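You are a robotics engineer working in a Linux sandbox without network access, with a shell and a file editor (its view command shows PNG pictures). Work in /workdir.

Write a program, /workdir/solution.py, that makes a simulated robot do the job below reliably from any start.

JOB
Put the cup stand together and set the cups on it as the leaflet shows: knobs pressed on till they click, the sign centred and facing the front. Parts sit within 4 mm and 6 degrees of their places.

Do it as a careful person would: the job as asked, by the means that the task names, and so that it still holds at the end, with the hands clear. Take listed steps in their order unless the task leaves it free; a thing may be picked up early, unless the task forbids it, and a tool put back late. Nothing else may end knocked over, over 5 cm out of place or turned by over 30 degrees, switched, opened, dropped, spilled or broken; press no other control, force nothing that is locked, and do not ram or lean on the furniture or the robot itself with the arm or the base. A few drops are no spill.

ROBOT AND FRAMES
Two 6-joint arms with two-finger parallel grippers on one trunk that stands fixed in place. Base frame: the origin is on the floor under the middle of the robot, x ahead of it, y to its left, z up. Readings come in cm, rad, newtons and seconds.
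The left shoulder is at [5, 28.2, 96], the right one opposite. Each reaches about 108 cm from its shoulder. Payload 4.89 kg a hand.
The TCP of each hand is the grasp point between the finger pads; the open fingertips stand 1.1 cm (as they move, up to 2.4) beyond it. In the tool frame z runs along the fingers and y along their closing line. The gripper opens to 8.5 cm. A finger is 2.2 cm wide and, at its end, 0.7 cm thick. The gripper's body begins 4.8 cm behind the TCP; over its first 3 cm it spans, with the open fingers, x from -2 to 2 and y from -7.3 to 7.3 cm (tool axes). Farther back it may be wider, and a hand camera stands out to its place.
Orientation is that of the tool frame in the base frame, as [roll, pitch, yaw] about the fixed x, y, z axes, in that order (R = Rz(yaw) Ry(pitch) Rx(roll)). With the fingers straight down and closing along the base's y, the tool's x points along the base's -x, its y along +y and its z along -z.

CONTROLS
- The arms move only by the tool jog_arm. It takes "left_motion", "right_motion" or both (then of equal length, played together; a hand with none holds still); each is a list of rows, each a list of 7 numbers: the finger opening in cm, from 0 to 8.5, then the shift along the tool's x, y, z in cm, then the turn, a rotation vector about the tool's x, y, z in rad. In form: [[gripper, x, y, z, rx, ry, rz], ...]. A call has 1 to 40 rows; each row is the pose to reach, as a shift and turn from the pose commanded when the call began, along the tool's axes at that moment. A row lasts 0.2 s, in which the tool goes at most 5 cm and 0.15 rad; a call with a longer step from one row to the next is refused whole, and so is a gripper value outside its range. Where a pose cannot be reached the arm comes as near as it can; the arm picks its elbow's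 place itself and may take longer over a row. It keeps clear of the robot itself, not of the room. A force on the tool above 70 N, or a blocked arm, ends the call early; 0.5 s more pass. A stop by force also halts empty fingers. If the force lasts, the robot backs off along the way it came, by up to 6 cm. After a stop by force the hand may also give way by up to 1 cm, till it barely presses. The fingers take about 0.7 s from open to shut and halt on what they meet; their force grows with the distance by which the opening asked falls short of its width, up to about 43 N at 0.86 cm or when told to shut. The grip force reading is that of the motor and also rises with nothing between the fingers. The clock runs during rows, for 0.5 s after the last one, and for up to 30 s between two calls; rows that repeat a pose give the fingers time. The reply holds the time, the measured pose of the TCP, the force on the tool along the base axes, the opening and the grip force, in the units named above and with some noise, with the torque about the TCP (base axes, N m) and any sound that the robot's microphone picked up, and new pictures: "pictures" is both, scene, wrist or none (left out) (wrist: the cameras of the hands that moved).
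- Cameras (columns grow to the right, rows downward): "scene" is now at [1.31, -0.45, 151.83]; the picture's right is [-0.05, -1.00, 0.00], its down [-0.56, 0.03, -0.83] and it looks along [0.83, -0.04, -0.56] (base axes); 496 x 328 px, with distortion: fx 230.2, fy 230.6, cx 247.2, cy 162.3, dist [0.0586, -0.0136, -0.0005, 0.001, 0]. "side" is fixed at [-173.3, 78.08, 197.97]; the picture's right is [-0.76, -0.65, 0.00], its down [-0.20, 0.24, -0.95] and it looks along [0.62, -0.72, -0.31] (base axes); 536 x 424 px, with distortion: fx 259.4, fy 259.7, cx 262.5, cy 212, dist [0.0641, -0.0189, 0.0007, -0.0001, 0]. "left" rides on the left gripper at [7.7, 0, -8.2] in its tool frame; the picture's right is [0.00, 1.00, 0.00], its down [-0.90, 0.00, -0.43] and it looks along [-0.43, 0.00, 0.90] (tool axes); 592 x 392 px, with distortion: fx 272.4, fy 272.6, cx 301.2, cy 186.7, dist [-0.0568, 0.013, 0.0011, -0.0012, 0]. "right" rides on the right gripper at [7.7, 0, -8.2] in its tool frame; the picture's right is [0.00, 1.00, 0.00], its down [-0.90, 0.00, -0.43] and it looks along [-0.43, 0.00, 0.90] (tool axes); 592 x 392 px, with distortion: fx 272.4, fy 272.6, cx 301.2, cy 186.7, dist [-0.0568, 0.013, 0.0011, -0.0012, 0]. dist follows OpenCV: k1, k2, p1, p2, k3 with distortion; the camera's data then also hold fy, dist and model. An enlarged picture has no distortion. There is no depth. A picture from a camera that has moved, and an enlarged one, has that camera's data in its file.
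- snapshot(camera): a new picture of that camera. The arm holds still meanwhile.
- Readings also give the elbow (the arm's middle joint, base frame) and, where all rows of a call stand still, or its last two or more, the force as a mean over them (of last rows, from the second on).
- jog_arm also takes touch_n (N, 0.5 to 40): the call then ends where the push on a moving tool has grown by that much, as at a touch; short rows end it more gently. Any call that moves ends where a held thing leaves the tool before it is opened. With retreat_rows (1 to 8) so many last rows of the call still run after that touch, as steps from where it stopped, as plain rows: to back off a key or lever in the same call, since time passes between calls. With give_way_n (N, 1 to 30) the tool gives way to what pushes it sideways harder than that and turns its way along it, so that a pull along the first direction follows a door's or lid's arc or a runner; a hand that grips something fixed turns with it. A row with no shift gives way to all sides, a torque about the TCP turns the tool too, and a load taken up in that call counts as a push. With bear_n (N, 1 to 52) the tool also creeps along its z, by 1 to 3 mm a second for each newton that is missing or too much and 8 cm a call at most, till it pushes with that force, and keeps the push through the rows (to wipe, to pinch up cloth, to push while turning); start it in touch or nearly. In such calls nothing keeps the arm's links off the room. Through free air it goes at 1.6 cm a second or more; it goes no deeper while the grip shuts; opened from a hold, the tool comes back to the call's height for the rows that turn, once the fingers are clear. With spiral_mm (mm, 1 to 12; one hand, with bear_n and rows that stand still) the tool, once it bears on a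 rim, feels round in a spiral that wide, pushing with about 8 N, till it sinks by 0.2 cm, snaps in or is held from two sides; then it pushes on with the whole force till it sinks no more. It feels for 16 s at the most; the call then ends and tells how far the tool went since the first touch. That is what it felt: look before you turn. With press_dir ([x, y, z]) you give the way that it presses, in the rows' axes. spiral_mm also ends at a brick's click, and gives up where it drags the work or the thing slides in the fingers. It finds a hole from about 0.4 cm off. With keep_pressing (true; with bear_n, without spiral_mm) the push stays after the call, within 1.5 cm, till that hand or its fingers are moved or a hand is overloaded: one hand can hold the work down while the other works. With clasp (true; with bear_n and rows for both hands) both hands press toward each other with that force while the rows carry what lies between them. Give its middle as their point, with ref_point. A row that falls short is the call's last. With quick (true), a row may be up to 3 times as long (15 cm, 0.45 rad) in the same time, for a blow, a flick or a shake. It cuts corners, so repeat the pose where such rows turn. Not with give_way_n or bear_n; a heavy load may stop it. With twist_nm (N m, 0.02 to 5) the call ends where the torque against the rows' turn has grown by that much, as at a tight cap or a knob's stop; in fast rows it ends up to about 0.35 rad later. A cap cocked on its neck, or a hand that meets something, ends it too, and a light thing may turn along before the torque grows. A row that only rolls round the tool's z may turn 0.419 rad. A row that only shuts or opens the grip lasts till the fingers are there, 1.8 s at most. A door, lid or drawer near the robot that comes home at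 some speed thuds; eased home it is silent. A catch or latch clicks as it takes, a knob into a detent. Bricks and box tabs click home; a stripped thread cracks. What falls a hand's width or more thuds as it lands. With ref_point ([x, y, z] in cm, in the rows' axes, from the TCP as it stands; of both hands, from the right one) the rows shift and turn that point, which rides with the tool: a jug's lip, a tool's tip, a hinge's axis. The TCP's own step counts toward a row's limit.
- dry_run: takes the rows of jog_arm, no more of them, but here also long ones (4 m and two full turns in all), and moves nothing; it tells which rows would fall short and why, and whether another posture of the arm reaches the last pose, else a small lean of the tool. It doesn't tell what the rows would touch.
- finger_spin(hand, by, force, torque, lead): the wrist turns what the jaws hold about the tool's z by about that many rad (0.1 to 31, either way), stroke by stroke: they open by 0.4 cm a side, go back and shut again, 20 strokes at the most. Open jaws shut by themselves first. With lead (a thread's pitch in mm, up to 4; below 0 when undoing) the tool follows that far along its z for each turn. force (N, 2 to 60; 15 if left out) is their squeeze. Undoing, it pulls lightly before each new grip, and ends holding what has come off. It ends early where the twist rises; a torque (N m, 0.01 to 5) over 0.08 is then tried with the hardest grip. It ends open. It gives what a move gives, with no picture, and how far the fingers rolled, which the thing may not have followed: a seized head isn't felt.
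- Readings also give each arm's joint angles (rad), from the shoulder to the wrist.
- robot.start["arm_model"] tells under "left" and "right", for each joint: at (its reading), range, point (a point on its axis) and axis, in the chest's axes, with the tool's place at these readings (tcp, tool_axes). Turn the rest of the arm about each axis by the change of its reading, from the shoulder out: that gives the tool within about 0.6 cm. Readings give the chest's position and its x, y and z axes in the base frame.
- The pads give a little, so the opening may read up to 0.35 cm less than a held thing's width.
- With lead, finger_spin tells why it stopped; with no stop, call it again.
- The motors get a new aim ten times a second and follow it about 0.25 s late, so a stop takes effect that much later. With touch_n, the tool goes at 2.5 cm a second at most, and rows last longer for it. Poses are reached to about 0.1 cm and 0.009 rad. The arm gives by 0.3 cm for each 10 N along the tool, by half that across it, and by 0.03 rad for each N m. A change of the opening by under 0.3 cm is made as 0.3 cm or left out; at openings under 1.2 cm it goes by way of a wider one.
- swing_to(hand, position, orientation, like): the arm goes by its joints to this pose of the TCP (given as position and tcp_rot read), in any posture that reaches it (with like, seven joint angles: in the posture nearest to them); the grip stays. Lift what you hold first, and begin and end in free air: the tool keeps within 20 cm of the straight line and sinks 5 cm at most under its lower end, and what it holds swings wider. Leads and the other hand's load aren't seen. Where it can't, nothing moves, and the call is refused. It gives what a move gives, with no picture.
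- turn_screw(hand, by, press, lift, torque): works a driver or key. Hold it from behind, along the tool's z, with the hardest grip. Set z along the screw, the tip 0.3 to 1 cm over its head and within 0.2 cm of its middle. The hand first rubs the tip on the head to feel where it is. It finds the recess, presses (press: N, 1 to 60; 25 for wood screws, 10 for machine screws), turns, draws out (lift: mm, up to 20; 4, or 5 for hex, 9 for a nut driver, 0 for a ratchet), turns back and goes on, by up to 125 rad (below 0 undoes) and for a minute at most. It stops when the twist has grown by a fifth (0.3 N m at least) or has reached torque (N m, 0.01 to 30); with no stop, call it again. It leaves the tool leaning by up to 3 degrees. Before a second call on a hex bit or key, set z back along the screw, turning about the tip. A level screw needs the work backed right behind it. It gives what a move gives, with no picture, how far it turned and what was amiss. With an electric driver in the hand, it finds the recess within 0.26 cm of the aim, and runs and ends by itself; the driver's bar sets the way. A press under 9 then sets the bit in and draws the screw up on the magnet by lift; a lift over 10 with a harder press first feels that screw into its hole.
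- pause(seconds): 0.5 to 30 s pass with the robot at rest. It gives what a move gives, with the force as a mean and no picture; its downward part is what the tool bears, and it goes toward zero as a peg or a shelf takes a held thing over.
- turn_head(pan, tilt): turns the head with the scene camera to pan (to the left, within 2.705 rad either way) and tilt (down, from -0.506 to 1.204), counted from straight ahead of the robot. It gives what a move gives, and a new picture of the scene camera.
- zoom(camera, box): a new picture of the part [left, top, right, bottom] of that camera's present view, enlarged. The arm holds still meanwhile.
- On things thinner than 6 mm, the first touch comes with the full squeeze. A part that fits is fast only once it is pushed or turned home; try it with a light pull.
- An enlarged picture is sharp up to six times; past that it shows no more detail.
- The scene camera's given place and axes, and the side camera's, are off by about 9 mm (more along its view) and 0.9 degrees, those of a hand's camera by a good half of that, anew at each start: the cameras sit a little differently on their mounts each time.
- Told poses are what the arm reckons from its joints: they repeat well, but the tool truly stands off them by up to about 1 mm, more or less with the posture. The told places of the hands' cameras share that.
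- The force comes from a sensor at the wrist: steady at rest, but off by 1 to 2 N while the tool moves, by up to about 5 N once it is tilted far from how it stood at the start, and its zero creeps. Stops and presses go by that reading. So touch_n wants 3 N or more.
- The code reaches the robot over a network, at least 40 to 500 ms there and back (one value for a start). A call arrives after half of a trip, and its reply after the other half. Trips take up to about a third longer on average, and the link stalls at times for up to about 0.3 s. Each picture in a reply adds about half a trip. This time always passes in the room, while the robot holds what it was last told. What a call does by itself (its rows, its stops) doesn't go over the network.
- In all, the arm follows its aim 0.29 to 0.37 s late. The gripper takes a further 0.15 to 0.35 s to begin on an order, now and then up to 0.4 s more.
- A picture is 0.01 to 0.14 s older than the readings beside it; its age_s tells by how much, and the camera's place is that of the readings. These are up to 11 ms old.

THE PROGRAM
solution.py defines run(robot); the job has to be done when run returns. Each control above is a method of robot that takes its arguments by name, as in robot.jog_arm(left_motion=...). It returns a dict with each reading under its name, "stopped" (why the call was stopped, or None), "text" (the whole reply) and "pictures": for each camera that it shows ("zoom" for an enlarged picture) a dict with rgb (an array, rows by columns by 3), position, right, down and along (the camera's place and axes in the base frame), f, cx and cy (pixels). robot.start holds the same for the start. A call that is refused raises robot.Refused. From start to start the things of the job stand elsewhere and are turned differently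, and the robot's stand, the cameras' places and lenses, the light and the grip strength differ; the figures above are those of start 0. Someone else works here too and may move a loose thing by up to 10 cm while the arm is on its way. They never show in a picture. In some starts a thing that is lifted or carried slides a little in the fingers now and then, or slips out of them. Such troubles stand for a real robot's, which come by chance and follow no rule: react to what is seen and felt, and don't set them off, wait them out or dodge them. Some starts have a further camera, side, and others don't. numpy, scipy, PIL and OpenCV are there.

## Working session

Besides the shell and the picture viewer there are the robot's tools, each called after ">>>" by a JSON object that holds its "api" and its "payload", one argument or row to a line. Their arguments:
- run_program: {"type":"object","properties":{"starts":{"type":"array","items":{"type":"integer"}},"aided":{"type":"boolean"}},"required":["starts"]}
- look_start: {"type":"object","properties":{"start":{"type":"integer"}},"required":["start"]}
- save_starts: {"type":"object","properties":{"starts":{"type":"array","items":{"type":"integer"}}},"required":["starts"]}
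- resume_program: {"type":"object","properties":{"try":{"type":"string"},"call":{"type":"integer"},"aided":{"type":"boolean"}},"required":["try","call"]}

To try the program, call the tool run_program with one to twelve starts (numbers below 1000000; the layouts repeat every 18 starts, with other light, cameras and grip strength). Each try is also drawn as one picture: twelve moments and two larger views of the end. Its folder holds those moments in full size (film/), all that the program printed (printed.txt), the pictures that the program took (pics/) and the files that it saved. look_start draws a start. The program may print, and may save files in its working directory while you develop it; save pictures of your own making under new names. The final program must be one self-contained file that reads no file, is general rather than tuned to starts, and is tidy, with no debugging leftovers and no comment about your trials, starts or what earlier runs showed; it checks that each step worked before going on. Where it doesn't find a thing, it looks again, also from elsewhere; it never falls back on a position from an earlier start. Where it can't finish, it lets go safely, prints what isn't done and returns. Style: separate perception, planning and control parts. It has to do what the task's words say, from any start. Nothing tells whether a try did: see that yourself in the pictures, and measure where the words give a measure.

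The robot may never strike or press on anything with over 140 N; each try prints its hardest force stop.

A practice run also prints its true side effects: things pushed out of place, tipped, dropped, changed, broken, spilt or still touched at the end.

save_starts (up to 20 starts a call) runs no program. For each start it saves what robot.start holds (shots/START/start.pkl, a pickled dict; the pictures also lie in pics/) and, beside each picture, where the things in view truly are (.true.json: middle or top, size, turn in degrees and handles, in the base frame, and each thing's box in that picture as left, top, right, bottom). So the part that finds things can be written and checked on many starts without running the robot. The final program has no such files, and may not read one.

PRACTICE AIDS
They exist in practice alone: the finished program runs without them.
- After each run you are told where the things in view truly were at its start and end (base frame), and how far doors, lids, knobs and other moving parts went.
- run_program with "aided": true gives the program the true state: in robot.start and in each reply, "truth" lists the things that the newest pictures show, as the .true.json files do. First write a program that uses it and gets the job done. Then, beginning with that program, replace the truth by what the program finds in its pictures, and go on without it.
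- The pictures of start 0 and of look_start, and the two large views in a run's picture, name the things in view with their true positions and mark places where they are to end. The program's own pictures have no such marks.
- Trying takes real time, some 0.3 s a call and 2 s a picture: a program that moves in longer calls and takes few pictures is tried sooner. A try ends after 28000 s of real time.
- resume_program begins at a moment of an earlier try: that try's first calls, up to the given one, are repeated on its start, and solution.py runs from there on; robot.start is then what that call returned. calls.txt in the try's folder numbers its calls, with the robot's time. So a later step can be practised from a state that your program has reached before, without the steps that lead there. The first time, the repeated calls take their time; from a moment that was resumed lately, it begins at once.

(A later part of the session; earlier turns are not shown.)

```bash
cd /workdir/dev && cat src/g_control.py src/h_job.py
```

```text
# =============================================================================
# CONTROL
# =============================================================================

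TOUCH = 5.0
STILL = np.zeros(6)


class Setback(Exception):
    """A step did not work; it may be tried again after a new look."""


class Hand:
    """One arm with its gripper and its camera."""

    def __init__(self, robot, side):
        self.robot, self.side, self.arm = robot, side, Arm(side)
        self.lens = robot.start["pictures"][side]
        self.grip = WIDE
        self.mount, self.table_tint = np.eye(4), None
        self.load = self.hold = self.transfer = None
        self.sounds = ""
        self.read(robot.start)

    def read(self, reply):
        rotation = Rotation.from_euler("xyz", reply[f"{self.side}_tcp_rot"]).as_matrix()
        self.pose = pose(reply[f"{self.side}_position"], rotation)
        self.opening = reply[f"{self.side}_opening"]
        self.stopped = reply.get("stopped")
        self.sounds += reply.get("heard") or ""
        if self.load:
            self.load.pose = self.pose @ self.hold

    def holds(self):
        """Whether the fingers stand as far apart as the part that they took is wide."""
        return abs(self.opening + 0.1 - self.transfer.grip.width) < 0.3

    def pads(self):
        """The pose at which the pads touch what they hold."""
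        return self.pose @ shift(z=fingertip(self.opening) - 0.6)

    def body(self):
        """The gripper and what it holds, in the tool's frame."""
        if self.load:
            return gripper(self.opening) + self.load.shape.solid.moved(self.hold)
        return gripper(self.opening) + fingers(self.grip)

    def jog(self, rows, **options):
        rows = [[float(self.grip), *map(float, row)] for row in rows]
        try:
            self.read(self.robot.jog_arm(**{f"{self.side}_motion": rows}, pictures="none", **options))
        except self.robot.Refused as refusal:
            raise Setback(f"a move was refused: {refusal}") from refusal
        return not self.stopped

    def follow(self, poses, **options):
        """Goes through the poses, one to a row.  False if something stopped it."""
        poses = list(poses)
        while poses:
            rows = []
            while poses and len(rows) < 40 and (not rows or norm(rows[-1][3:]) < 2.4):
                step = inverse(self.pose) @ poses.pop(0)
                rows.append(np.append(step[:3, 3], turn_vector(step[:3, :3])))
            if not self.jog(rows, **options):
                return False
        return True

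    def move(self, goal, step=2.0, **options):
        """Goes straight to the pose, so far in each row."""
        return self.follow(self.arm.glide(self.pose, goal, step), **options)

    def rise(self, height, step=1.0):
        return self.move(shift(z=height) @ self.pose, step)

    def set_fingers(self, opening):
        self.grip = opening
        self.jog([STILL])

    def press(self, force, seconds=0.4, **options):
        """Bears straight down with that force."""
        down = [float(value) for value in -self.pose[2, :3]]
        self.jog([STILL] * round(seconds / 0.2), bear_n=force, press_dir=down, **options)

    def picture(self, points=None):
        """A new picture from this hand's camera, enlarged around the points if there are any."""
        box = None if points is None else zoom_box(self.lens, self.pose @ CAMERA, points)
        if box:
            data = self.robot.zoom(camera=self.side, box=box)["pictures"]["zoom"]
        else:
            data = self.robot.snapshot(camera=self.side)["pictures"][self.side]
        return Picture(data, self)


# =============================================================================
# THE JOB
# =============================================================================

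TRIES = 5
LOOK_HEIGHT = 4.5


class Job:
    def __init__(self, robot):
        self.hands = [Hand(robot, side) for side in ("left", "right")]
        self.scene = Scene(0.0)

    def do(self):
        """Fills the first empty seat, again and again.  After a setback it frees the hands and looks anew."""
        setbacks, unsure = collections.Counter(), False
        while True:
            seat = next(iter(self.scene.empty_seats()), None)
            try:
                if not self.scene.things:
                    self.survey()
                elif unsure or not seat:
                    self.free_hands()
                    self.look_again()
                    if not self.scene.empty_seats():
                        return
                else:
                    self.fill(seat)
                unsure = False
            except Setback:
                setbacks[seat] += 1
                unsure = True
                if setbacks[seat] == TRIES:
                    raise

    def finish(self):
        """Leaves both hands empty and clear, as far as that can be done."""
        for hand in self.hands:
            for step in (self.put_back, self.lay_down, self.rest):
                with contextlib.suppress(Setback):
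                    step(hand)

    # ---- Getting about ----

    def go(self, hand, goal):
        route = hand.arm.route(hand.pose, goal, hand.body(), self.scene.obstacles(hand.load))
        if route is None:
            raise Setback("there is no free way")
        if not hand.follow(route):
            raise Setback(hand.stopped)

    def rest(self, hand):
        if apart(hand.pose, rest_pose(hand.arm)) > 1:
            self.go(hand, rest_pose(hand.arm))

    def travel(self, hand, goal):
        for other in self.hands:
            if other is not hand:
                self.rest(other)
        self.go(hand, goal)

    def free_hands(self):
        for hand in self.hands:
            self.put_back(hand)

    # ---- Looking ----

    def look_at(self, hand, point, yaw, distance, tilt, points=None):
        floor = max(thing.corners()[:, 2].max() for thing in self.scene.things) + 2
        self.travel(hand, view_pose(hand.arm, point, yaw, distance, tilt, floor))
        return hand.picture(points)

    def survey(self):
        """Finds the table and all that is on it, and calibrates the hands' cameras on the base."""
        pictures, albums = [], []
        for hand in self.hands:
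            hand.mount = np.eye(4)
            hand.rise(SAFE_HEIGHT - 2 - hand.pose[2, 3], 4.0)
            for place in survey_poses(hand.arm):
                hand.move(place, 4.0)
                pictures.append(hand.picture())
            hand.move(rest_pose(hand.arm), 4.0)
        scene = self.scene = Scene(table_height(pictures))
        for hand in self.hands:
            albums.append([picture for picture in pictures if picture.hand is hand])
            hand.table_tint = table_tint(albums[-1], scene.height)
        survey = Survey(pictures, scene.height)
        scene.table = survey.table_outline()
        scene.base = find_base(survey, scene)
        for hand, album in zip(self.hands, albums):
            for view in BASE_VIEWS:
                hand.move(view_pose(hand.arm, scene.base.pose[:3, 3], *view, scene.height + 24), 4.0)
                album.append(hand.picture(scene.base.corners()))
            hand.move(rest_pose(hand.arm), 4.0)
        if not calibrate(scene.base, albums):
            raise Setback("the base was not found")
        scene.height, scene.centre, scene.things = scene.base.pose[2, 3], scene.base.pose[:2, 3].copy(), [scene.base]
        survey = Survey(pictures, scene.height)
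        scene.table = survey.table_outline()
        scene.leaflet = find_leaflet(survey, scene)
        find_parts(survey, scene)
        scene.bare = survey.bare_table() | covered(Solid.union(thing.solid().grown(2.5) for thing in scene.things))
        self.search(pictures)

    def look_again(self):
        pictures = []
        for hand in self.hands:
            for place in survey_poses(hand.arm):
                self.travel(hand, place)
                pictures.append(hand.picture())
        refresh(self.scene, pictures)
        self.search(pictures)

    def search(self, pictures):
        """Looks from further places for as long as a part is missing, and sees which way the sign faces."""
        scene = self.scene
        for hand in self.hands:
            if any(missing(scene, seat) for seat in scene.seats):
                pictures = pictures + [self.look_at(hand, *view)
                                       for view in search_views(hand.arm, np.append(scene.centre, scene.height))]
                find_parts(Survey(pictures, scene.height), scene)
        for sign in scene.others(*scene.stand()):
            if sign.shape is SIGN:
                face_print(sign, self.look_at(self.hands[1], sign.corners().mean(0), 0, 34, 0.5, sign.corners()))

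    # ---- Handling a part ----

    def take(self, transfer):
        hand, thing, grip = transfer.hand, transfer.thing, transfer.grip
        hand.grip = grip.opening
        self.travel(hand, hand.arm.drawn_in(shift(z=LOOK_HEIGHT) @ transfer.start @ grip.pose))
        if not track(self.scene, [thing], [hand.picture(thing.corners())], ON_TABLE, 0.8):
            raise Setback(f"the {thing.name} is not where it was")
        thing.pose = transfer.start = like_pose(thing.shape, thing.pose, transfer.start)
        hand.transfer = transfer
        hand.move(shift(z=3.0) @ thing.pose @ grip.pose, 1.0)
        if not hand.move(thing.pose @ grip.pose, 0.5, touch_n=TOUCH):
            raise Setback(f"the fingers met something beside the {thing.name}")
        hand.set_fingers(0)
        if not hand.holds():
            raise Setback(f"the fingers missed the {thing.name}")
        hand.load, hand.hold = thing, inverse(grip.pose)

    def lift(self, hand):
        if not hand.rise(lift_out(hand.load), 0.5) or not hand.holds():
            raise Setback(f"the {hand.load.name} did not come up")

    def check_hold(self, hand, pictures):
        """Measures how the part lies in the fingers.  False if the pictures do not tell."""
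        if not hand.holds():
            raise Setback(f"the {hand.load.name} has left the fingers")
        found = track_load(self.scene, hand.load, pictures, hand.pads())
        hand.hold = inverse(hand.pose) @ hand.load.pose
        return found

    def let_go(self, hand):
        opening, hand.load, hand.transfer = hand.transfer.grip.opening, None, None
        hand.set_fingers(opening)
        hand.move(hand.arm.drawn_in(shift(z=LOOK_HEIGHT) @ hand.pose, 0.5), 1.0)

    def put_down(self, hand, place, depth=0.0):
        thing, above = hand.load, shift(z=depth + HOVER) @ place
        self.travel(hand, above @ inverse(hand.hold))
        self.check_hold(hand, [hand.picture(thing.corners())])
        hand.move(above @ inverse(hand.hold), 0.5)
        hand.move(shift(z=-0.4) @ place @ inverse(hand.hold), 0.2, touch_n=TOUCH)
        if thing.pose[2, 3] > place[2, 3] + 0.6:
            raise Setback(f"the {thing.name} cannot be set down")
        self.let_go(hand)
        thing.pose = place

    def put_back(self, hand):
        """Empties the hand: a part that it still holds goes back to where it came from."""
        if hand.load:
            hand.set_fingers(0)
            if hand.holds():
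                hand.rise(3.0)
                return self.put_down(hand, hand.transfer.start, lift_out(hand.load) - HOVER)
            self.scene.forget(hand.load)
        if hand.transfer:
            self.let_go(hand)

    def lay_down(self, hand):
        """Lowers what the hand holds until it rests on something, and lets go."""
        if hand.load:
            drop = hand.load.corners()[:, 2].min() - self.scene.height + 0.5
            hand.move(shift(z=-drop) @ hand.pose, 0.3, touch_n=TOUCH)
            self.let_go(hand)

    def set_aside(self, transfer):
        hand, thing = transfer.hand, transfer.thing
        self.take(transfer)
        self.lift(hand)
        self.put_down(hand, transfer.goal)
        if not track(self.scene, [thing], [hand.picture(thing.corners())], ON_TABLE, 0.8):
            raise Setback(f"the {thing.name} is not where it was put")

    # ---- The base ----

    def place_base(self):
        scene = self.scene
        site = plan_site(scene, self.hands)
        later = scene.foreseen(site, scene.steps[2][-1])
        for knob in sorted(scene.loose(scene.steps[2][-1]), key=lambda thing: thing.pose[0, 3]):
            if knob in in_the_way(scene, site) or taking_cost(later, self.hands, knob, knob.pose) > 6:
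                transfer = plan_parking(scene, self.hands, knob, swept(scene.base, site), later)
                if not transfer:
                    raise Setback("there is no room to set a knob aside")
                self.set_aside(transfer)
        if misfit(scene.base, site) < (0.5, 0.03):
            return
        transfer = plan_slide(scene, self.hands, site)
        if not transfer:
            raise Setback("the base cannot be slid")
        hand = transfer.hand
        self.take(transfer)
        hand.follow([place @ inverse(hand.hold) for place in slide(scene.base.pose, site, 0.6)[1:]])
        self.let_go(hand)
        scene.base.pose = site
        if not track(scene, [scene.base], [hand.picture()], ON_TABLE, 1.5):
            raise Setback("the base is not where it was slid")

    # ---- Filling a seat ----

    def fill(self, seat):
        """Fills the seat, or takes one step toward that."""
        scene = self.scene
        if scene.stand() == [scene.base]:
            self.place_base()
        blockers = scene.blockers(seat)
        things = [thing for thing in scene.loose(seat) if thing in blockers or not blockers]
        if blockers and things != blockers:
            transfer = plan_parking(scene, self.hands, blockers[0], Solid.of(), scene)
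        elif not things:
            raise Setback(f"no {seat.name} was found")
        else:
            transfer = plan_seat(scene, self.hands, seat, things)
            if transfer:
                return self.bring(transfer, seat)
            transfer = plan_stopover(scene, self.hands, things, scene.place_of(seat), seat.depth)
        if not transfer:
            raise Setback(f"the {seat.name} cannot be brought to its seat")
        self.set_aside(transfer)

    def bring(self, transfer, seat):
        hand, thing = transfer.hand, transfer.thing
        self.take(transfer)
        self.lift(hand)
        hand.sounds = ""
        for height in (0, 6, 0):
            self.travel(hand, hand.arm.drawn_in(shift(z=seat.depth + HOVER + height) @ transfer.goal @ inverse(hand.hold)))
            if height:
                self.check_hold(hand, [hand.picture(thing.corners())])
                self.go(hand, shift(z=seat.depth + HOVER) @ transfer.goal @ inverse(hand.hold))
            if self.line_up(hand, seat) and self.insert(hand, seat):
                break
        else:
            raise Setback(f"the {seat.name} does not go in")
        self.let_go(hand)
        thing.pose = like_pose(seat.shape, self.scene.place_of(seat), thing.pose)
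        self.check_seat(hand, seat, thing)

    def home(self, hand, seat):
        """The tool's pose at which the held part would be in its seat."""
        return like_pose(seat.shape, self.scene.place_of(seat), hand.load.pose) @ inverse(hand.hold)

    def line_up(self, hand, seat):
        """Brings the held part to just above its seat.  False if it cannot be seen how it lies in the fingers."""
        scene, thing = self.scene, hand.load
        for _ in range(3):
            place = scene.place_of(seat)
            around = np.vstack([thing.corners(), Solid.of(((-4, 4), (-4, 4), (-2, 0))).moved(place).corners()])
            pictures = [hand.picture(around)]
            if not self.check_hold(hand, pictures):
                return False
            if not track(scene, scene.stand(), pictures, SETTLED, 0.4, place):
                raise Setback("the stand is not where it was")
            off, angle = misfit(thing, shift(z=seat.depth + HOVER) @ scene.place_of(seat))
            hand.move(shift(z=seat.depth + HOVER) @ self.home(hand, seat), 0.3)
            if off < 0.3 and angle < 0.04:
                break
        return True

    def insert(self, hand, seat):
        """Lowers the part into its seat and presses it home.  False, with the part lifted again, if it does not go in."""
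        def proud():
            return hand.pose[2, 3] - home[2, 3]

        home = self.home(hand, seat)
        hand.move(shift(z=seat.depth + 0.4) @ home, 0.4, touch_n=2 * TOUCH)
        hand.move(shift(z=-0.3) @ home, 0.15, touch_n=TOUCH)
        if not hand.holds():
            raise Setback(f"the {seat.name} has left the fingers")
        if proud() > max(seat.depth - 0.25, 0.4):
            hand.press(10, spiral_mm=3)
        if seat.shape is KNOB:
            for force in (20, 35, 52):
                if not hand.sounds and (force == 20 or proud() < seat.depth / 2):
                    hand.press(force, 1.4)
            done = bool(hand.sounds) and proud() < seat.depth / 2
        else:
            if proud() > 0.15:
                hand.press(12, 1.0)
            done = proud() < max(seat.depth / 2, 0.3)
        if not done:
            hand.rise(seat.depth + HOVER - proud(), 0.4)
        return done

    def check_seat(self, hand, seat, thing):
        """Looks at the part, from one place after another, until it is seen to sit well."""
        scene, pictures = self.scene, []
        points = np.vstack([thing.corners(), Solid.of(((-7, 7), (-7, 7), (0, 0))).moved(thing.pose).corners()])
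        for view in CHECK_VIEWS:
            pictures.append(self.look_at(hand, points.mean(0), *view, points))
            if seat.shape in (POST, SIGN) and len(pictures) < 2 or not track(scene, scene.stand(), pictures, ON_TABLE, 1.0):
                continue
            place = thing.pose = like_pose(seat.shape, scene.place_of(seat), thing.pose)
            if track(scene, [thing], pictures, IN_SEAT, 0.5) and all(np.less(misfit(thing, place), (0.3, 0.07))):
                thing.pose = thing.pose if seat.shape in (POST, SIGN) else place
                seat.part = thing
                return
        raise Setback(f"the {seat.name} is not seen to sit well")


def run(robot):
    job = Job(robot)
    try:
        job.do()
    except Setback as setback:
        print(f"Stopped, because {setback}.")
    job.finish()
    for seat in job.scene.empty_seats():
        print(f"Not done: a {seat.name} is not in its place.")
```

```bash
cd /workdir/dev && cat wrap.py mk.sh show.sh sub.py off.py t_plan.py; ls /workdir /workdir/runs | head -150
```

```text
# ======== DEV ========
import os, time, pickle, traceback, sys
from PIL import Image
np.set_printoptions(precision=2, suppress=True, linewidth=200)
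_LOG = open("dev.log", "w"); _N = [0, 0]; _JOB = []
def _log(*a): print(*a, file=_LOG, flush=True)
def _six(T): return np.r_[T[:3, 3], np.degrees(turn_vector(T[:3, :3]))]
class _Robot:
    def __init__(s, r): s._r = r; s.start = r.start; s.Refused = r.Refused
    def __getattr__(s, k):
        f = getattr(s._r, k)
        def g(*a, **kw):
            r = f(*a, **kw); _N[0] += 1
            if k == "jog_arm":
                side = "left" if "left_motion" in kw else "right"; m = kw[side + "_motion"]
                o = {a: b for a, b in kw.items() if "motion" not in a and a not in ("pictures", "press_dir")}
                extra = {a: b for a, b in r.items() if not a.startswith(("left_", "right_", "chest", "head")) and a not in ("t", "text", "pictures", "stopped", "truth") and "joints allow" not in a and "stopped in" not in a}
                _log(f" #{_N[0]} t{r['t']:.0f} {side[0]} n{len(m)} g{m[-1][0]:.1f}", o or "", "->", np.array(r[side + "_position"]), "op", r[side + "_opening"], "F", r[side + "_wrist_force"], (r["stopped"] or "").split("; the commanded")[0].replace("the force on the tool changed by as much as was asked", "TOUCH"), extra or "")
            elif k not in ("zoom", "snapshot"): _log(f" #{_N[0]} {k}", kw, r.get("stopped"))
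            return r
        return g
def _overlay(p, things, others):
    im = (255 * np.clip(p.rgb * (110 / p.rgb.mean()) / 255, 0, 1) ** .8).astype(np.uint8); k = 900 / im.shape[1]
    im = cv2.resize(im, None, fx=k, fy=k, interpolation=cv2.INTER_CUBIC)
    r = visible_edges(things, others, p, p.pose[:3, 3])
    for u in p.pixels(r[:, MID]) if len(r) else []:
        cv2.circle(im, tuple(int(v) for v in np.round(((u + .5) * k - .5) * 16)), 24, (0, 255, 0), -1, cv2.LINE_AA, 4)
    return im
def _dump(things): return [(t.shape.name, t.pose.copy(), t.colour) for t in things]
_track, _fit, _last = track, fit, [None]
def fit(*a, **k):
    _last[0] = _fit(*a, **k); return _last[0]
def track(scene, things, pictures, spread, slack, pivot=None):
    before = _dump(things); P = things[0].pose if pivot is None else pivot.copy()
    ok = _track(scene, things, pictures, spread, slack, pivot); m = _last[0]; _N[1] += 1
    name = f"f{_N[1]:03d}_{things[0].shape.name.replace(' ', '')}"
    _log(f"  {name} #{_N[0]} sup {m.support:.2f}/{m.weakest:.2f} n {m.seen:.0f} d", _six(inverse(P) @ m.motion @ P), "OK" if ok else "BAD")
    shown = things if ok else [Thing(t.shape, m.motion @ t.pose) for t in things]
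    Image.fromarray(_overlay(pictures[-1], shown, scene.others(*things))).save(name + ".jpg", quality=80)
    return ok
_tl = track_load
def track_load(scene, thing, pictures, pads):
    before = thing.pose.copy(); ok = _tl(scene, thing, pictures, pads); _N[1] += 1
    m = _fit([thing], pictures, (.01,) * 3 + (.001,) * 3, .1, scene.others(thing), pads)
    name = f"f{_N[1]:03d}_held{thing.shape.name}"
    _log(f"  {name} #{_N[0]} sup {m.support:.2f}/{m.weakest:.2f} n {m.seen:.0f} d", _six(inverse(pads) @ thing.pose @ inverse(before) @ pads), "OK" if ok else "BAD")
    Image.fromarray(_overlay(pictures[-1], [thing], scene.others(thing))).save(name + ".jpg", quality=80)
    return ok
def _trace(name):
    f = getattr(Job, name)
    def g(self, *a, **k):
        d = []
        for x in a:
            if isinstance(x, Transfer): d.append(f"{x.thing.name} {x.hand.side} cost {x.cost:.1f} grip {x.grip.pose[:3, 3]} tilt {math.acos(min(1, -x.grip.pose[2, 2])):.2f}")
            if isinstance(x, Seat): d.append(f"{x.name} {x.pose[:3, 3]}")
            if isinstance(x, np.ndarray) and x.shape == (4, 4): d.append(str(x[:3, 3]))
        _log(name.upper(), *d)
        try:
            r = f(self, *a, **k)
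        except Setback as e:
            if not hasattr(e, "told"):
                e.told = 1; _log("SETBACK", e); _SET.append(f"#{_N[0]} {e}"[:100])
                if len(_SET) > _MAXSET: raise RuntimeError("too many setbacks")
            raise
        if name in ("fill", "survey", "look_again"): _save(self)
        if name in ("survey", "look_again"): _log("  things", len(self.scene.things), "missing", sorted({s.name for s in self.scene.seats if missing(self.scene, s)}), "empty", sum(not s.part for s in self.scene.seats))
        if name == "survey": _log("  base", _six(self.scene.base.pose), [_six(h.mount) for h in self.hands])
        if name == "fill" and a[0].shape in (POST, SIGN): _log("  misfit", np.array(misfit(a[0].part, self.scene.place_of(a[0]))) * (1, 57.3) if a[0].part else None)
        return r
    setattr(Job, name, g)
_SET = []
def _save(job):
    sc = job.scene
    pickle.dump(dict(table=sc.table, bare=sc.bare, height=sc.height, centre=sc.centre, leaflet=sc.leaflet and sc.leaflet.pose, things=_dump(sc.things),
                     parts=[sc.things.index(s.part) if s.part else None for s in sc.seats], base=sc.things.index(sc.base),
                     hands=[(h.mount, h.table_tint, h.lens, h.grip) for h in job.hands], n=_N[0]), open(f"state_{_N[0]}.pkl", "wb"))
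def _restore(job, path):
    D = pickle.load(open(path, "rb")); sc = job.scene = Scene(D["height"]); sc.table = D["table"]; sc.centre = D["centre"]; sc.bare = D["bare"]
    names = {s.name: s for s in (BASE, SIDE, SHELF, KNOB, POST, SIGN, CUP, RACK, HOLDER)}
    sc.leaflet = Thing(LEAFLET, D["leaflet"]); sc.things = [Thing(names[n], rigid(P), c) for n, P, c in D["things"]]; sc.base = sc.things[D["base"]]
    for s, k in zip(sc.seats, D["parts"]): s.part = None if k is None else sc.things[k]
    for h, (m, t, l, g) in zip(job.hands, D["hands"]): h.mount, h.table_tint, h.lens, h.grip = m, t, l, g
    _N[0] = D["n"]
_RESUME = None; _MAXSET = 6
for _n in ("survey", "take", "lift", "set_aside", "place_base", "fill", "line_up", "insert", "put_down", "lay_down", "bring", "search", "check_seat", "look_again", "recover", "inspect"):
    if hasattr(Job, _n): _trace(_n)
_init = Job.__init__
def _new(self, robot):
    if _RESUME: robot.start = dict(robot.start, pictures={"left": None, "right": None})
    _init(self, robot); _JOB.append(self)
    if _RESUME: _restore(self, _RESUME)
Job.__init__ = _new
_run = run
def run(robot):
    t0 = time.time()
    try: _run(_Robot(robot))
    except Exception:
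        _log(traceback.format_exc()); print(traceback.format_exc()[-150:])
    sc = _JOB[0].scene
    print("calls", _N[0], "real", round(time.time() - t0), "setbacks", _SET)
    if sc and sc.things: pickle.dump((sc.table, sc.leaflet and sc.leaflet.pose, _dump(sc.things), [h.mount for h in _JOB[0].hands]), open("scene.pkl", "wb"))
_face = face_shows
def face_shows(*a):
    r = _face(*a); _log("  face", r); return r
_gone = is_gone
def is_gone(scene, thing, pictures):
    r = _gone(scene, thing, pictures); _log("  gone?", thing.name, thing.pose[:3, 3], f"{_last[0].support:.2f} {_last[0].seen:.0f}", r); return r
#!/bin/bash
cd /workdir
if [ "$1" = final ]; then cat dev/src/*.py > solution.py; else cat dev/src/*.py dev/wrap.py $1 > solution.py; fi
python -m py_compile solution.py && python -m pyflakes solution.py 2>/dev/null | grep -v "imported but\|redefinition" | head; wc -l solution.py
#!/bin/bash
# show.sh run from to : log lines between call numbers, without plain moves unless 4th arg
python - "$@" <<'PY'
import sys,re
r,a,b=sys.argv[1],int(sys.argv[2]),int(sys.argv[3]); n=0
for l in open(f'/workdir/runs/{r}/dev.log'):
    m=re.match(r' #(\d+)',l) or re.match(r'  f\d+_\w+ #(\d+)',l)
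    if m: n=int(m.group(1))
    if a<=n<=b:
        if len(sys.argv)<5 and (re.match(r' #\d+ t\d+ . n\d+ g[\d.]+  -> .*\] +$',l.rstrip('\n')) or l.startswith(('LIFT','LET_GO','  misfit [0. 0.]')) or (l.startswith('  gone?') and 'False' in l)): continue
        print(re.sub(' +',' ',l.rstrip())[:170])
PY
def sub(p,*pairs):
    p='/workdir/dev/'+p; s=open(p).read()
    for a,b in pairs:
        assert s.count(a)>=1,(p,a)
        s=s.replace(a,b)
    open(p,'w').write(s)
def between(p,a,b,new):
    p='/workdir/dev/'+p; s=open(p).read(); i=s.index(a); j=s.index(b,i) if b else len(s)
    open(p,'w').write(s[:i]+new+s[j:])
"""offline helpers"""
import sys, glob, pickle, time, types
from PIL import Image
SRC=''.join(open(f).read() for f in sorted(glob.glob('/workdir/dev/src/*.py')))
exec(compile(SRC,'/tmp/all.py','exec')); open('/tmp/all.py','w').write(SRC)
np.set_printoptions(precision=2,suppress=True,linewidth=200)
def load_log(path):
    D=pickle.load(open(path,'rb')); hands={s:types.SimpleNamespace(side=s,mount=np.eye(4)) for s in('left','right')}
    pics=[]
    for d in D['log']:
        p=Picture(d['data'],hands[d['side']],fingers(d['opening']).grown(.3).moved(d['pose'])); p.tag=d['tag']; p.tool=d['pose']; pics.append(p)
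    return D['truth'],hands,pics
def true_things(truth,z=73):
    out=[]
    for t in truth:
        for key,sh in (('stand base',BASE),('stepped',SIDE),('post',POST),('shelf',SHELF),('sipping cup',CUP),('cup sign',SIGN),('black knob',KNOB)):
            if key in t['name']:
                out.append(Thing(sh,upright(*t['centre'][:2],t['foot_top_z'][0],math.radians(t['yaw'])),t['name'].split()[0] if sh is CUP else ''))
    return out
def overlay(p,things,others=(),k=1.5):
    im=(255*np.clip(p.rgb*(110/p.rgb.mean())/255,0,1)**.8).astype(np.uint8); im=cv2.resize(im,None,fx=k,fy=k,interpolation=cv2.INTER_CUBIC)
    if things:
        r=visible_edges(things,others,p,p.pose[:3,3])
        for u in p.pixels(r[:,MID]) if len(r) else []: cv2.circle(im,tuple(np.round(((u+.5)*k-.5)*16).astype(int)),20,(0,255,0),-1,cv2.LINE_AA,4)
    return im
def sheet(ims,cols,path='/tmp/s.png',w=None):
    w=w or ims[0].shape[1]; h=int(ims[0].shape[0]*w/ims[0].shape[1])
    ims=[cv2.resize(i,(w,h),interpolation=cv2.INTER_AREA) for i in ims]
    while len(ims)%cols: ims.append(ims[0]*0)
    Image.fromarray(np.vstack([np.hstack(ims[i:i+cols]) for i in range(0,len(ims),cols)])).save(path)
def six(T): return np.r_[T[:3,3],np.degrees(turn_vector(T[:3,:3]))]
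def load_scenes():
    out={}; names={s.name:s for s in (BASE,SIDE,SHELF,KNOB,POST,SIGN,CUP,RACK,HOLDER)}
    for k,(table,leaf,things) in pickle.load(open('/workdir/dev/scenes.pkl','rb')).items():
        sc=Scene(73.); sc.bare=GRID[...,1]<46; sc.table=table; sc.leaflet=Thing(LEAFLET,leaf); sc.things=[Thing(names[n],P.copy(),c) for n,P,c in things]; sc.base=sc.things[0]; sc.centre=sc.base.pose[:2,3].copy()
        for t in sc.things:
            if t.shape is SIGN and t.pose[0,1]<0: t.pose=t.pose@upright(0,0,0,math.pi)
        out[k]=sc
    return out
ARMS=[types.SimpleNamespace(side=s,arm=Arm(s)) for s in('left','right')]
import json
NAMES={s.name:s for s in (BASE,SIDE,SHELF,KNOB,POST,SIGN,CUP,RACK,HOLDER)}
def load_pic(path,mount,opening,side='left',tint=None):
    d=json.load(open(path[:-4]+'.json')); d['rgb']=np.asarray(Image.open(path).convert('RGB'))
    tool=rigid(pose(d['position'],np.array([d['right'],d['down'],d['along']]).T))@inverse(CAMERA)
    h=types.SimpleNamespace(side=side,mount=mount,table_tint=tint,pose=tool,opening=opening)
    p=Picture(d,h); p.tool=tool; return p
def load_state(path):
    D=pickle.load(open(path,'rb')); sc=Scene(D['height']); sc.table=D['table']; sc.centre=D['centre']; sc.bare=D.get('bare',np.ones(GRID.shape[:2],bool)); sc.leaflet=Thing(LEAFLET,D['leaflet'])
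    sc.things=[Thing(NAMES[n],rigid(P),c) for n,P,c in D['things']]; sc.base=sc.things[D['base']]
    for s,k in zip(sc.seats,D['parts']): s.part=None if k is None else sc.things[k]
    return sc,D['hands']
def load_survey(run):
    hands={s:types.SimpleNamespace(side=s,mount=np.eye(4),table_tint=None) for s in('left','right')}; out=[]
    fs=[f for f in sorted(glob.glob(f'/workdir/runs/{run}/pics/*.png')) if '/000_' not in f]
    for f,side in zip(fs,'llrrllllrrrr'):
        p=load_pic(f,None,8.5); p.hand=hands['left' if side=='l' else 'right']; out.append(p)
    return hands,out
import re,functools
@functools.cache
def pic_files(run):
    calls=[int(l.split()[0]) for l in open(f'/workdir/runs/{run}/calls.txt') if l.split()[-1] in('zoom','snapshot')]
    fs=[f for f in sorted(glob.glob(f'/workdir/runs/{run}/pics/*.png'),key=lambda f:int(f.split('/')[-1].split('_')[0])) if '/000_' not in f]
    return dict(zip(calls,fs))
def state_before(run,call):
    fs=[f for f in glob.glob(f'/workdir/runs/{run}/state_*.pkl') if int(f.split('_')[-1][:-4])<=call]
    return load_state(max(fs,key=lambda f:int(f.split('_')[-1][:-4])))
def pic_at(run,call):
    """the picture of that call, with the hand that moved last"""
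    for l in open(f'/workdir/runs/{run}/dev.log'):
        m=re.match(r' #(\d+) t\d+ (.) n.* op ([\d.]+)',l)
        if m and int(m.group(1))<call: s,op=m.group(2),float(m.group(3))
    sc,hands=state_before(run,max(call,70)); k=int(s=='r')
    p=load_pic(pic_files(run)[call],hands[k][0],op,['left','right'][k],hands[k][1]); p.opening=op; return p
def held_cases(shape,runs):
    out=[]
    for run in runs:
        first=False
        for l in open(f'/workdir/runs/{run}/dev.log'):
            m=re.match(r'BRING (.*?) (left|right) cost \S+ grip \[(.*?)\] tilt (\S+)',l)
            if m:
                name=m.group(1); pos=np.array(m.group(3).split(),float); first=name.endswith(shape.name)
                if first: g=min(grips(shape),key=lambda g:norm(g.pose[:3,3]-pos)+abs(math.acos(min(1,-g.pose[2,2]))-float(m.group(4)))); tilt=float(m.group(4))*np.sign(g.pose[0,2]+1e-9)
            m=re.match(r'  f\d+_held\w+ #(\d+)',l)
            if m and first: out.append((run,int(m.group(1)),name,g,tilt)); first=False
    return out
RUNS16=[f'016_start{k}' for k in (114,115,118,119,121,122,124)]
exec(open('/workdir/dev/off.py').read())
SC=load_scenes()
def tilt(t): return round(math.acos(-t.grip.pose[2,2]),2)
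for k,sc in SC.items():
    if len(sys.argv)>1 and k not in sys.argv[1:]: continue
    t0=time.time(); g=plan_site(sc,ARMS); way=in_the_way(sc,g)
    print(k,six(sc.base.pose)[[0,1,5]],'->',six(g)[[0,1,5]],'park',len(way),round(time.time()-t0,1),'s')
    later=sc.foreseen(g,sc.steps[2][-1])
    for th in sorted(sc.loose(sc.steps[2][-1]),key=lambda t:t.pose[0,3]):
        if not(th in way or taking_cost(later,ARMS,th,th.pose)>6): continue
        t=plan_parking(sc,ARMS,th,swept(sc.base,g),later)
        if not t: print('  NO PARK'); continue
        th.pose=t.goal; print(' ',t.goal[:2,3].round(),round(t.cost),end='')
    t=plan_slide(sc,ARMS,g); print('  slide',t and (t.hand.side,t.grip.pose[:2,3],round(t.cost,1)))
    sc.base.pose=g; out=[]
    for seat in sc.seats:
        t=plan_seat(sc,ARMS,seat,sc.loose(seat))
        if not t:
            t=plan_stopover(sc,ARMS,sc.loose(seat),g@seat.pose,seat.depth)
            if not t: out.append(seat.name+' NONE'); continue
            t.thing.pose=t.goal; out.append('STOP'); t=plan_transfer(sc,ARMS,sc.loose(seat),g@seat.pose,seat.depth)
        a=t.hand.arm; body=gripper(t.grip.width)+t.thing.shape.solid.moved(inverse(t.grip.pose))
        r=a.route(shift(z=lift_out(t.thing))@t.start@t.grip.pose,shift(z=seat.depth+HOVER)@t.goal@t.grip.pose,body,sc.obstacles(t.thing))
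        out.append(f"{seat.shape.name[:3]}{t.hand.side[0].upper()} {t.cost:.0f}/{tilt(t)}/{len(r) if r else 'NOROUTE'}")
        t.thing.pose=t.goal; seat.part=t.thing
    print('  ',' '.join(out),round(time.time()-t0,1),'s')
/workdir:
__pycache__
dev
pics
runs
shots
solution.py
start0

/workdir/runs:
002_start0
003_start0
004_start10
004_start14
004_start5
005_start14
006_start0
007_start0
008_start0
009_start0
010_start100
010_start101
010_start102
010_start103
010_start104
010_start105
010_start106
010_start107
010_start108
011_start0
012_start0
013_start0
014_start0
015_start0
015_start110
015_start111
015_start112
016_start113
016_start114
016_start115
016_start116
016_start117
016_start118
016_start119
016_start120
016_start121
016_start122
016_start123
016_start124
017_start0
```

View /workdir/start0/pics/000_scene.png

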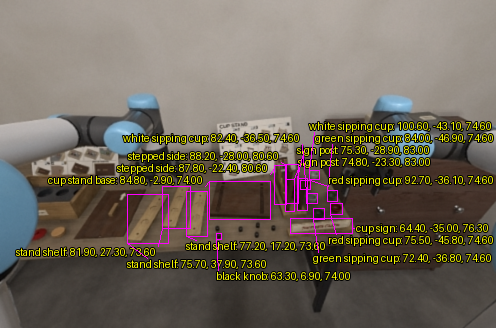

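```bash
cd /workdir; ls runs/016_start115 | grep -v "^f[0-9]" | head -60; dev/show.sh 016_start115 405 440 all
```

```text
calls.txt
dev.log
film
film.png
pics
printed.txt
scene.pkl
solution.py
state_139.pkl
state_157.pkl
state_173.pkl
state_188.pkl
state_203.pkl
state_219.pkl
state_236.pkl
state_255.pkl
state_272.pkl
state_289.pkl
state_310.pkl
state_32.pkl
state_328.pkl
state_355.pkl
state_372.pkl
state_387.pkl
state_402.pkl
state_421.pkl
state_437.pkl
state_452.pkl
state_467.pkl
state_477.pkl
 #405 t865 r n2 g6.7 -> [ 88.3 -40.79 79.7 ] op 6.73 F [-0.1, 1.5, 0.0]
 #406 t868 r n7 g6.7 {'touch_n': 5.0} -> [ 88.38 -40.75 76.54] op 6.73 F [-0.4, 0.8, 0.4]
 #407 t870 r n1 g0.0 -> [ 88.38 -40.76 76.55] op 4.93 F [-0.6, 0.8, 0.7]
LIFT
 #408 t872 r n6 g0.0 -> [ 88.33 -40.72 79.55] op 4.93 F [-0.1, 1.5, -0.1]
 #409 t879 r n30 g0.0 -> [77.03 -4.52 86.88] op 4.93 F [0.0, 1.2, -0.5]
LINE_UP white cup [-4. -1.5 8.5]
 f113_heldcup #410 sup 0.76/0.60 n 35 d [ 0.17 -0.06 -0.17 0.01 -0.12 -0. ] OK
 f114_base #410 sup 0.92/0.89 n 95 d [ 0.06 -0.05 0. 0. 0. -0.18] OK
 #411 t881 r n2 g0.0 -> [77.32 -4.41 86.65] op 4.93 F [0.3, 0.5, -0.4]
 f115_heldcup #412 sup 0.82/0.68 n 35 d [-0.02 -0.04 -0.01 0.01 0.02 -0. ] OK
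 f116_base #412 sup 0.91/0.85 n 98 d [ 0.02 -0. 0. 0. 0. -0.01] OK
 #413 t883 r n1 g0.0 -> [77.22 -4.39 86.74] op 4.93 F [0.3, 0.9, -0.1]
INSERT white cup [-4. -1.5 8.5]
 #414 t884 r n3 g0.0 {'touch_n': 10.0} -> [77.31 -4.39 85.75] op 4.93 F [0.1, 0.8, -0.5]
 #415 t886 r n8 g0.0 {'touch_n': 5.0} -> [77.35 -4.39 85.09] op 4.93 F [-0.1, -0.1, 0.2] stopped in row 8 (right hand): TOUCH
 #416 t888 r n1 g6.7 -> [77.35 -4.39 85.09] op 6.66 F [0.0, -0.3, -0.1]
 #417 t890 r n5 g6.7 -> [77.28 -4.38 89.55] op 6.66 F [-0.6, 0.6, -0.5]
CHECK_SEAT white cup [-4. -1.5 8.5]
 #418 t892 r n5 g6.7 -> [ 74.24 -4.53 101.55] op 6.66 F [0.5, -0.5, 0.7]
 f117_base #419 sup 0.82/0.74 n 265 d [-0.07 0.08 0. 0. 0. 0.03] OK
 f118_cup #419 sup 0.98/0.95 n 46 d [-0.05 -0.06 0.3 -0.01 0.74 -0.08] OK
 #420 t896 r n12 g6.7 -> [ 75.76 -7.99 103.44] op 6.66 F [-0.6, 1.5, 0.3]
 f119_base #421 sup 0.82/0.68 n 648 d [0.01 0. 0. 0. 0. 0.07] OK
 f120_cup #421 sup 0.85/0.80 n 92 d [ 0.1 -0.07 0.11 -0.31 -0.11 -0.01] OK
FILL white cup [ 4. -1.5 8.5]
BRING white cup right cost 4.4 grip [-0.34 0. 3.61] tilt 0.45 white cup [ 4. -1.5 8.5]
TAKE white cup right cost 4.4 grip [-0.34 0. 3.61] tilt 0.45
 #422 t902 r n24 g6.7 -> [102.97 -49.17 81.05] op 6.66 F [1.3, -0.6, 0.9]
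 f121_cup #423 sup 0.81/0.81 n 46 d [-0.11 0.04 0. 0. 0. -7.76] OK
 #424 t904 r n2 g6.7 -> [102.86 -49.05 79.55] op 6.66 F [1.2, 0.1, 0.9]
 #425 t906 r n6 g6.7 {'touch_n': 5.0} -> [102.95 -49.05 76.59] op 6.66 F [2.0, 0.0, 0.6]
 #426 t908 r n1 g0.0 -> [102.94 -49.05 76.61] op 4.96 F [1.7, -0.2, 0.8]
LIFT
 #427 t910 r n6 g0.0 -> [102.96 -49.06 79.57] op 4.96 F [1.0, 0.2, 0.2]
 #428 t918 r n31 g0.0 -> [ 76.85 -12.3 86.7 ] op 4.83 F [1.7, -0.7, 0.2]
LINE_UP white cup [ 4. -1.5 8.5]
 f122_heldcup #429 sup 0.76/0.68 n 34 d [ 0.02 0.01 -0.03 -0.01 -0.02 0.01] OK
 f123_base #429 sup 0.71/0.56 n 138 d [ 0.06 -0.06 0. 0. 0. -0.15] OK
 #430 t919 r n1 g0.0 -> [ 76.73 -12.48 86.82] op 4.83 F [1.2, 0.2, 0.5]
INSERT white cup [ 4. -1.5 8.5]
 #431 t921 r n3 g0.0 {'touch_n': 10.0} -> [ 76.76 -12.51 85.79] op 4.83 F [0.3, -0.9, -0.5]
 #432 t923 r n7 g0.0 {'touch_n': 5.0} -> [ 76.75 -12.52 85.34] op 4.83 F [1.3, 0.6, 2.1] stopped in row 7 (right hand): TOUCH
 #433 t924 r n5 g0.0 {'bear_n': 12} -> [ 76.9 -12.51 85.2 ] op 4.83 F [2.7, -0.4, 10.0]
 #434 t926 r n1 g6.7 -> [ 76.89 -12.51 85.2 ] op 6.66 F [0.9, -0.1, 1.2]
 #435 t928 r n5 g6.7 -> [ 76.74 -12.59 89.23] op 6.66 F [1.4, 0.1, 0.6]
CHECK_SEAT white cup [ 4. -1.5 8.5]
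 #436 t930 r n4 g6.7 -> [ 74.05 -12.49 101.54] op 6.66 F [0.8, 0.0, 0.3]
 f124_base #437 sup 0.74/0.70 n 300 d [-0.04 0.03 0. 0. 0. 0.02] OK
 f125_cup #437 sup 0.83/0.75 n 46 d [ 0.02 -0.06 0.25 -0.04 -0.05 -0.16] OK
FILL green cup [-4. -7.5 5. ]
BRING green cup right cost 0.7 grip [0. 0. 3.68] tilt 0.00 green cup [-4. -7.5 5. ]
TAKE green cup right cost 0.7 grip [0. 0. 3.68] tilt 0.00
 #438 t933 r n11 g6.7 -> [ 87.74 -48.88 81.15] op 6.66 F [0.4, 0.7, 0.6]
 f126_cup #439 sup 0.84/0.72 n 46 d [ 0.14 -0.15 0. 0. 0. 0.67] OK
 #440 t935 r n2 g6.7 -> [ 87.91 -49.1 79.61] op 6.66 F [0.7, 0.6, 0.3]
```

```bash
cd /workdir; for r in 117 123; do echo == $r; grep -n "SETBACK" runs/016_start$r/dev.log | head -3; n=$(grep -B12 -m1 "SETBACK" runs/016_start$r/dev.log | grep -o "^ #[0-9]*" | tail -1 | tr -d ' #'); dev/show.sh 016_start$r $((n-14)) $((n+1)) all; done
```

```text
== 117
66:SETBACK the knob is not where it was
195:SETBACK the side is not seen to sit well
262:SETBACK the side is not seen to sit well
 f003_knob #46 sup 1.00/1.00 n 24 d [-0.12 0.02 0. 0. 0. 5.54] OK
SET_ASIDE knob left cost 0.4 grip [0. 0. 2.64] tilt 0.00
TAKE knob left cost 0.4 grip [0. 0. 2.64] tilt 0.00
 #47 t117 l n11 g3.5 -> [68.92 -5.63 80.22] op 3.48 F [-0.6, -0.1, -0.3]
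 f004_knob #48 sup 0.99/0.99 n 24 d [ 0.06 -0. 0. 0. 0. -2.97] OK
 #49 t118 l n2 g3.5 -> [69.02 -5.5 78.76] op 3.48 F [-0.5, 0.1, -0.2]
 #50 t120 l n6 g3.5 {'touch_n': 5.0} -> [69.03 -5.59 75.8 ] op 3.48 F [-0.5, -0.1, 0.1]
 #51 t121 l n1 g0.0 -> [69.03 -5.59 75.8 ] op 1.8 F [-0.8, -0.5, 0.3]
LIFT
 #52 t123 l n6 g0.0 -> [69.05 -5.58 78.8 ] op 1.8 F [-0.6, -0.5, -0.8]
PUT_DOWN [69.2 17.6 73.12]
 #53 t127 l n15 g0.0 -> [69.2 17.57 77.14] op 1.8 F [-0.6, -0.3, 0.1]
 f005_heldknob #54 sup 1.00/1.00 n 9 d [-0.03 0.02 0.19 0. -0.1 -0. ] OK
 #55 t128 l n1 g0.0 -> [69.2 17.58 77.28] op 1.8 F [-0.2, -0.2, 0.0]
 #56 t130 l n9 g0.0 {'touch_n': 5.0} -> [69.2 17.57 75.8 ] op 1.8 F [-0.6, -0.7, 0.0] stopped in row 9 (left hand): TOUCH
 #57 t132 l n1 g3.5 -> [69.2 17.57 75.8 ] op 3.48 F [-0.6, -0.4, 0.2]
 #58 t133 l n5 g3.5 -> [69.16 17.55 80.26] op 3.48 F [-0.8, -0.4, -0.7]
 f006_knob #59 sup 1.00/1.00 n 24 d [-0.1 0.01 0. 0. 0. 3.03] OK
SET_ASIDE knob left cost 0.1 grip [0. 0. 2.64] tilt 0.00
TAKE knob left cost 0.1 grip [0. 0. 2.64] tilt 0.00
 #60 t137 l n13 g3.5 -> [69.47 6.47 80.37] op 3.48 F [-0.5, -0.4, -0.3]
 f007_knob #61 sup 0.00/0.00 n 24 d [0. 0. 0. 0. 0. 0.] BAD
SETBACK the knob is not where it was
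LOOK_AGAIN
== 123
31:SETBACK the knob is not where it was
220:SETBACK the side is not seen to sit well
272:SETBACK the side is not where it was
 #19 t39 l n20 g8.5 -> [ 66.97 3.19 100.49] op 8.5 F [0.0, -0.1, -2.5]
 #21 t43 l n12 g8.5 -> [ 50.1 42.05 114.1 ] op 8.5 F [0.1, 0.4, -0.9]
 #22 t46 r n12 g8.5 -> [ 78.91 -8.52 101.08] op 8.5 F [-0.7, -0.1, -0.1]
 #24 t50 r n13 g8.5 -> [ 82.86 -12.73 103.45] op 8.5 F [-0.7, 0.0, -0.1]
 #26 t55 r n23 g8.5 -> [ 79.42 -4.83 105.17] op 8.5 F [-0.9, 0.0, -0.7]
 #28 t61 r n22 g8.5 -> [ 66.97 -20. 100.49] op 8.5 F [-0.8, 0.1, -0.2]
 #30 t63 r n9 g8.5 -> [ 50.02 -42.03 113.98] op 8.5 F [-0.8, 0.5, -0.4]
SEARCH
 #31 t76 r n5 g8.5 -> [ 53.06 -38.52 97.83] op 8.5 F [-1.6, -0.3, -0.5]
 face 0.3423755466938019
 things 23 missing [] empty 20
 base [ 85.59 -8.87 73. -0. -0. -90.99] [array([ 0.05, -0.2 , 0.4 , 0.13, 0.18, -0.08]), array([-0.52, -0.33, 0.87, -0.5 , -0.47, 0.4 ])]
FILL side [-10. -1.5 1.2]
PLACE_BASE
SET_ASIDE knob right cost 0.3 grip [0. 0. 2.64] tilt 0.00
TAKE knob right cost 0.3 grip [0. 0. 2.64] tilt 0.00
 #33 t98 r n11 g3.5 -> [63.35 -4.87 80.15] op 3.47 F [-0.4, 0.0, -0.2]
 f001_knob #34 sup 0.02/0.00 n 24 d [ 0.08 -0.06 0. 0. 0. -0.01] BAD
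SETBACK the knob is not where it was
LOOK_AGAIN
```

```bash
cd /workdir; for r in 113 120; do echo == $r; grep -c "SET_ASIDE" runs/016_start$r/dev.log;  n=$(grep -B12 -m1 "SETBACK" runs/016_start$r/dev.log | grep -o "^ #[0-9]*" | tail -1 | tr -d ' #'); dev/show.sh 016_start$r $((n-3)) $((n+12)) all; done; grep -l "left the\|leaves\|slip" runs/0*/dev.log
```

```text
== 113
6
 #127 t308 r n6 g3.3 {'touch_n': 5.0} -> [ 95.72 -32.46 83.73] op 3.24 F [0.4, -0.7, -0.6]
 #128 t309 r n1 g0.0 -> [ 95.72 -32.44 83.72] op 1.6 F [0.4, 0.3, -0.7]
LIFT
 #129 t311 r n5 g0.0 -> [ 95.76 -32.45 86.25] op 1.6 F [0.3, -0.8, -2.2]
 #130 t315 r n15 g0.0 -> [78.84 -2.55 85.64] op 0.0 F [0.1, 0.1, -0.7] stopped in row 15 (right hand): the held thing left the tool
SETBACK stopped in row 15 (right hand): the held thing left the tool; the commanded pose is now the measured one
 #131 t316 r n1 g0.0 -> [78.83 -2.55 85.67] op 0.0 F [-0.2, -0.2, -0.6]
 #132 t318 r n1 g3.3 -> [78.83 -2.56 85.67] op 3.28 F [0.0, 0.1, -0.7]
 #133 t320 r n5 g3.3 -> [78.84 -2.6 90.18] op 3.28 F [0.1, 0.2, -1.1]
LOOK_AGAIN
 #134 t324 r n14 g3.3 -> [ 49.95 -41.93 114. ] op 3.28 F [0.3, -0.1, -1.1]
 #135 t325 l n3 g3.5 -> [ 58. 36.99 114.01] op 3.48 F [-1.0, 0.2, 0.6]
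 #137 t328 l n9 g3.5 -> [ 62.05 8.97 114.13] op 3.48 F [0.0, -0.5, 0.4]
 #139 t332 l n11 g3.5 -> [ 50.06 42.09 113.87] op 3.48 F [-0.1, -0.1, 0.8]
 #140 t333 r n3 g3.3 -> [ 58.05 -47. 113.89] op 3.28 F [-0.1, -0.3, -0.3]
 #142 t336 r n9 g3.3 -> [ 61.9 -18.92 114.04] op 3.28 F [0.6, 0.1, -0.2]
== 120
2
 #73 t175 r n6 g3.3 {'touch_n': 5.0} -> [ 91.32 -32.47 83.68] op 3.25 F [-0.7, 0.1, 1.0]
 #74 t177 r n1 g0.0 -> [ 91.31 -32.46 83.68] op 1.6 F [-0.3, 0.3, 1.1]
LIFT
 #75 t179 r n5 g0.0 -> [ 91.32 -32.49 86.21] op 1.6 F [-1.0, -0.9, -1.4]
 #76 t182 r n13 g0.0 -> [83.67 -2.79 85.63] op 0.0 F [-0.9, 0.3, 0.9] stopped in row 13 (right hand): the held thing left the tool
SETBACK stopped in row 13 (right hand): the held thing left the tool; the commanded pose is now the measured one
 #77 t183 r n1 g0.0 -> [83.69 -2.81 85.58] op 0.0 F [-1.0, 0.1, 0.9]
 #78 t185 r n1 g3.3 -> [83.69 -2.81 85.58] op 3.28 F [-0.8, 0.1, 0.8]
 #79 t187 r n5 g3.3 -> [83.67 -2.85 90.07] op 3.28 F [-0.4, -1.0, 0.1]
LOOK_AGAIN
 #80 t191 r n15 g3.3 -> [ 49.99 -42.01 113.98] op 3.28 F [-0.4, -0.2, 0.5]
 #81 t193 l n3 g3.5 -> [ 57.96 37.08 113.92] op 3.47 F [-0.6, 0.0, 0.0]
 #83 t196 l n9 g3.5 -> [ 62.09 8.96 113.93] op 3.47 F [-0.2, 0.3, -0.9]
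 #85 t200 l n11 g3.5 -> [ 50.01 41.99 113.94] op 3.47 F [-0.3, -1.1, -0.1]
 #86 t202 r n3 g3.3 -> [ 58.03 -47.05 113.94] op 3.28 F [-1.4, -0.2, -0.3]
 #88 t205 r n9 g3.3 -> [ 61.83 -18.91 114.06] op 3.28 F [-0.1, -1.1, 0.1]
runs/016_start113/dev.log
runs/016_start120/dev.log
```

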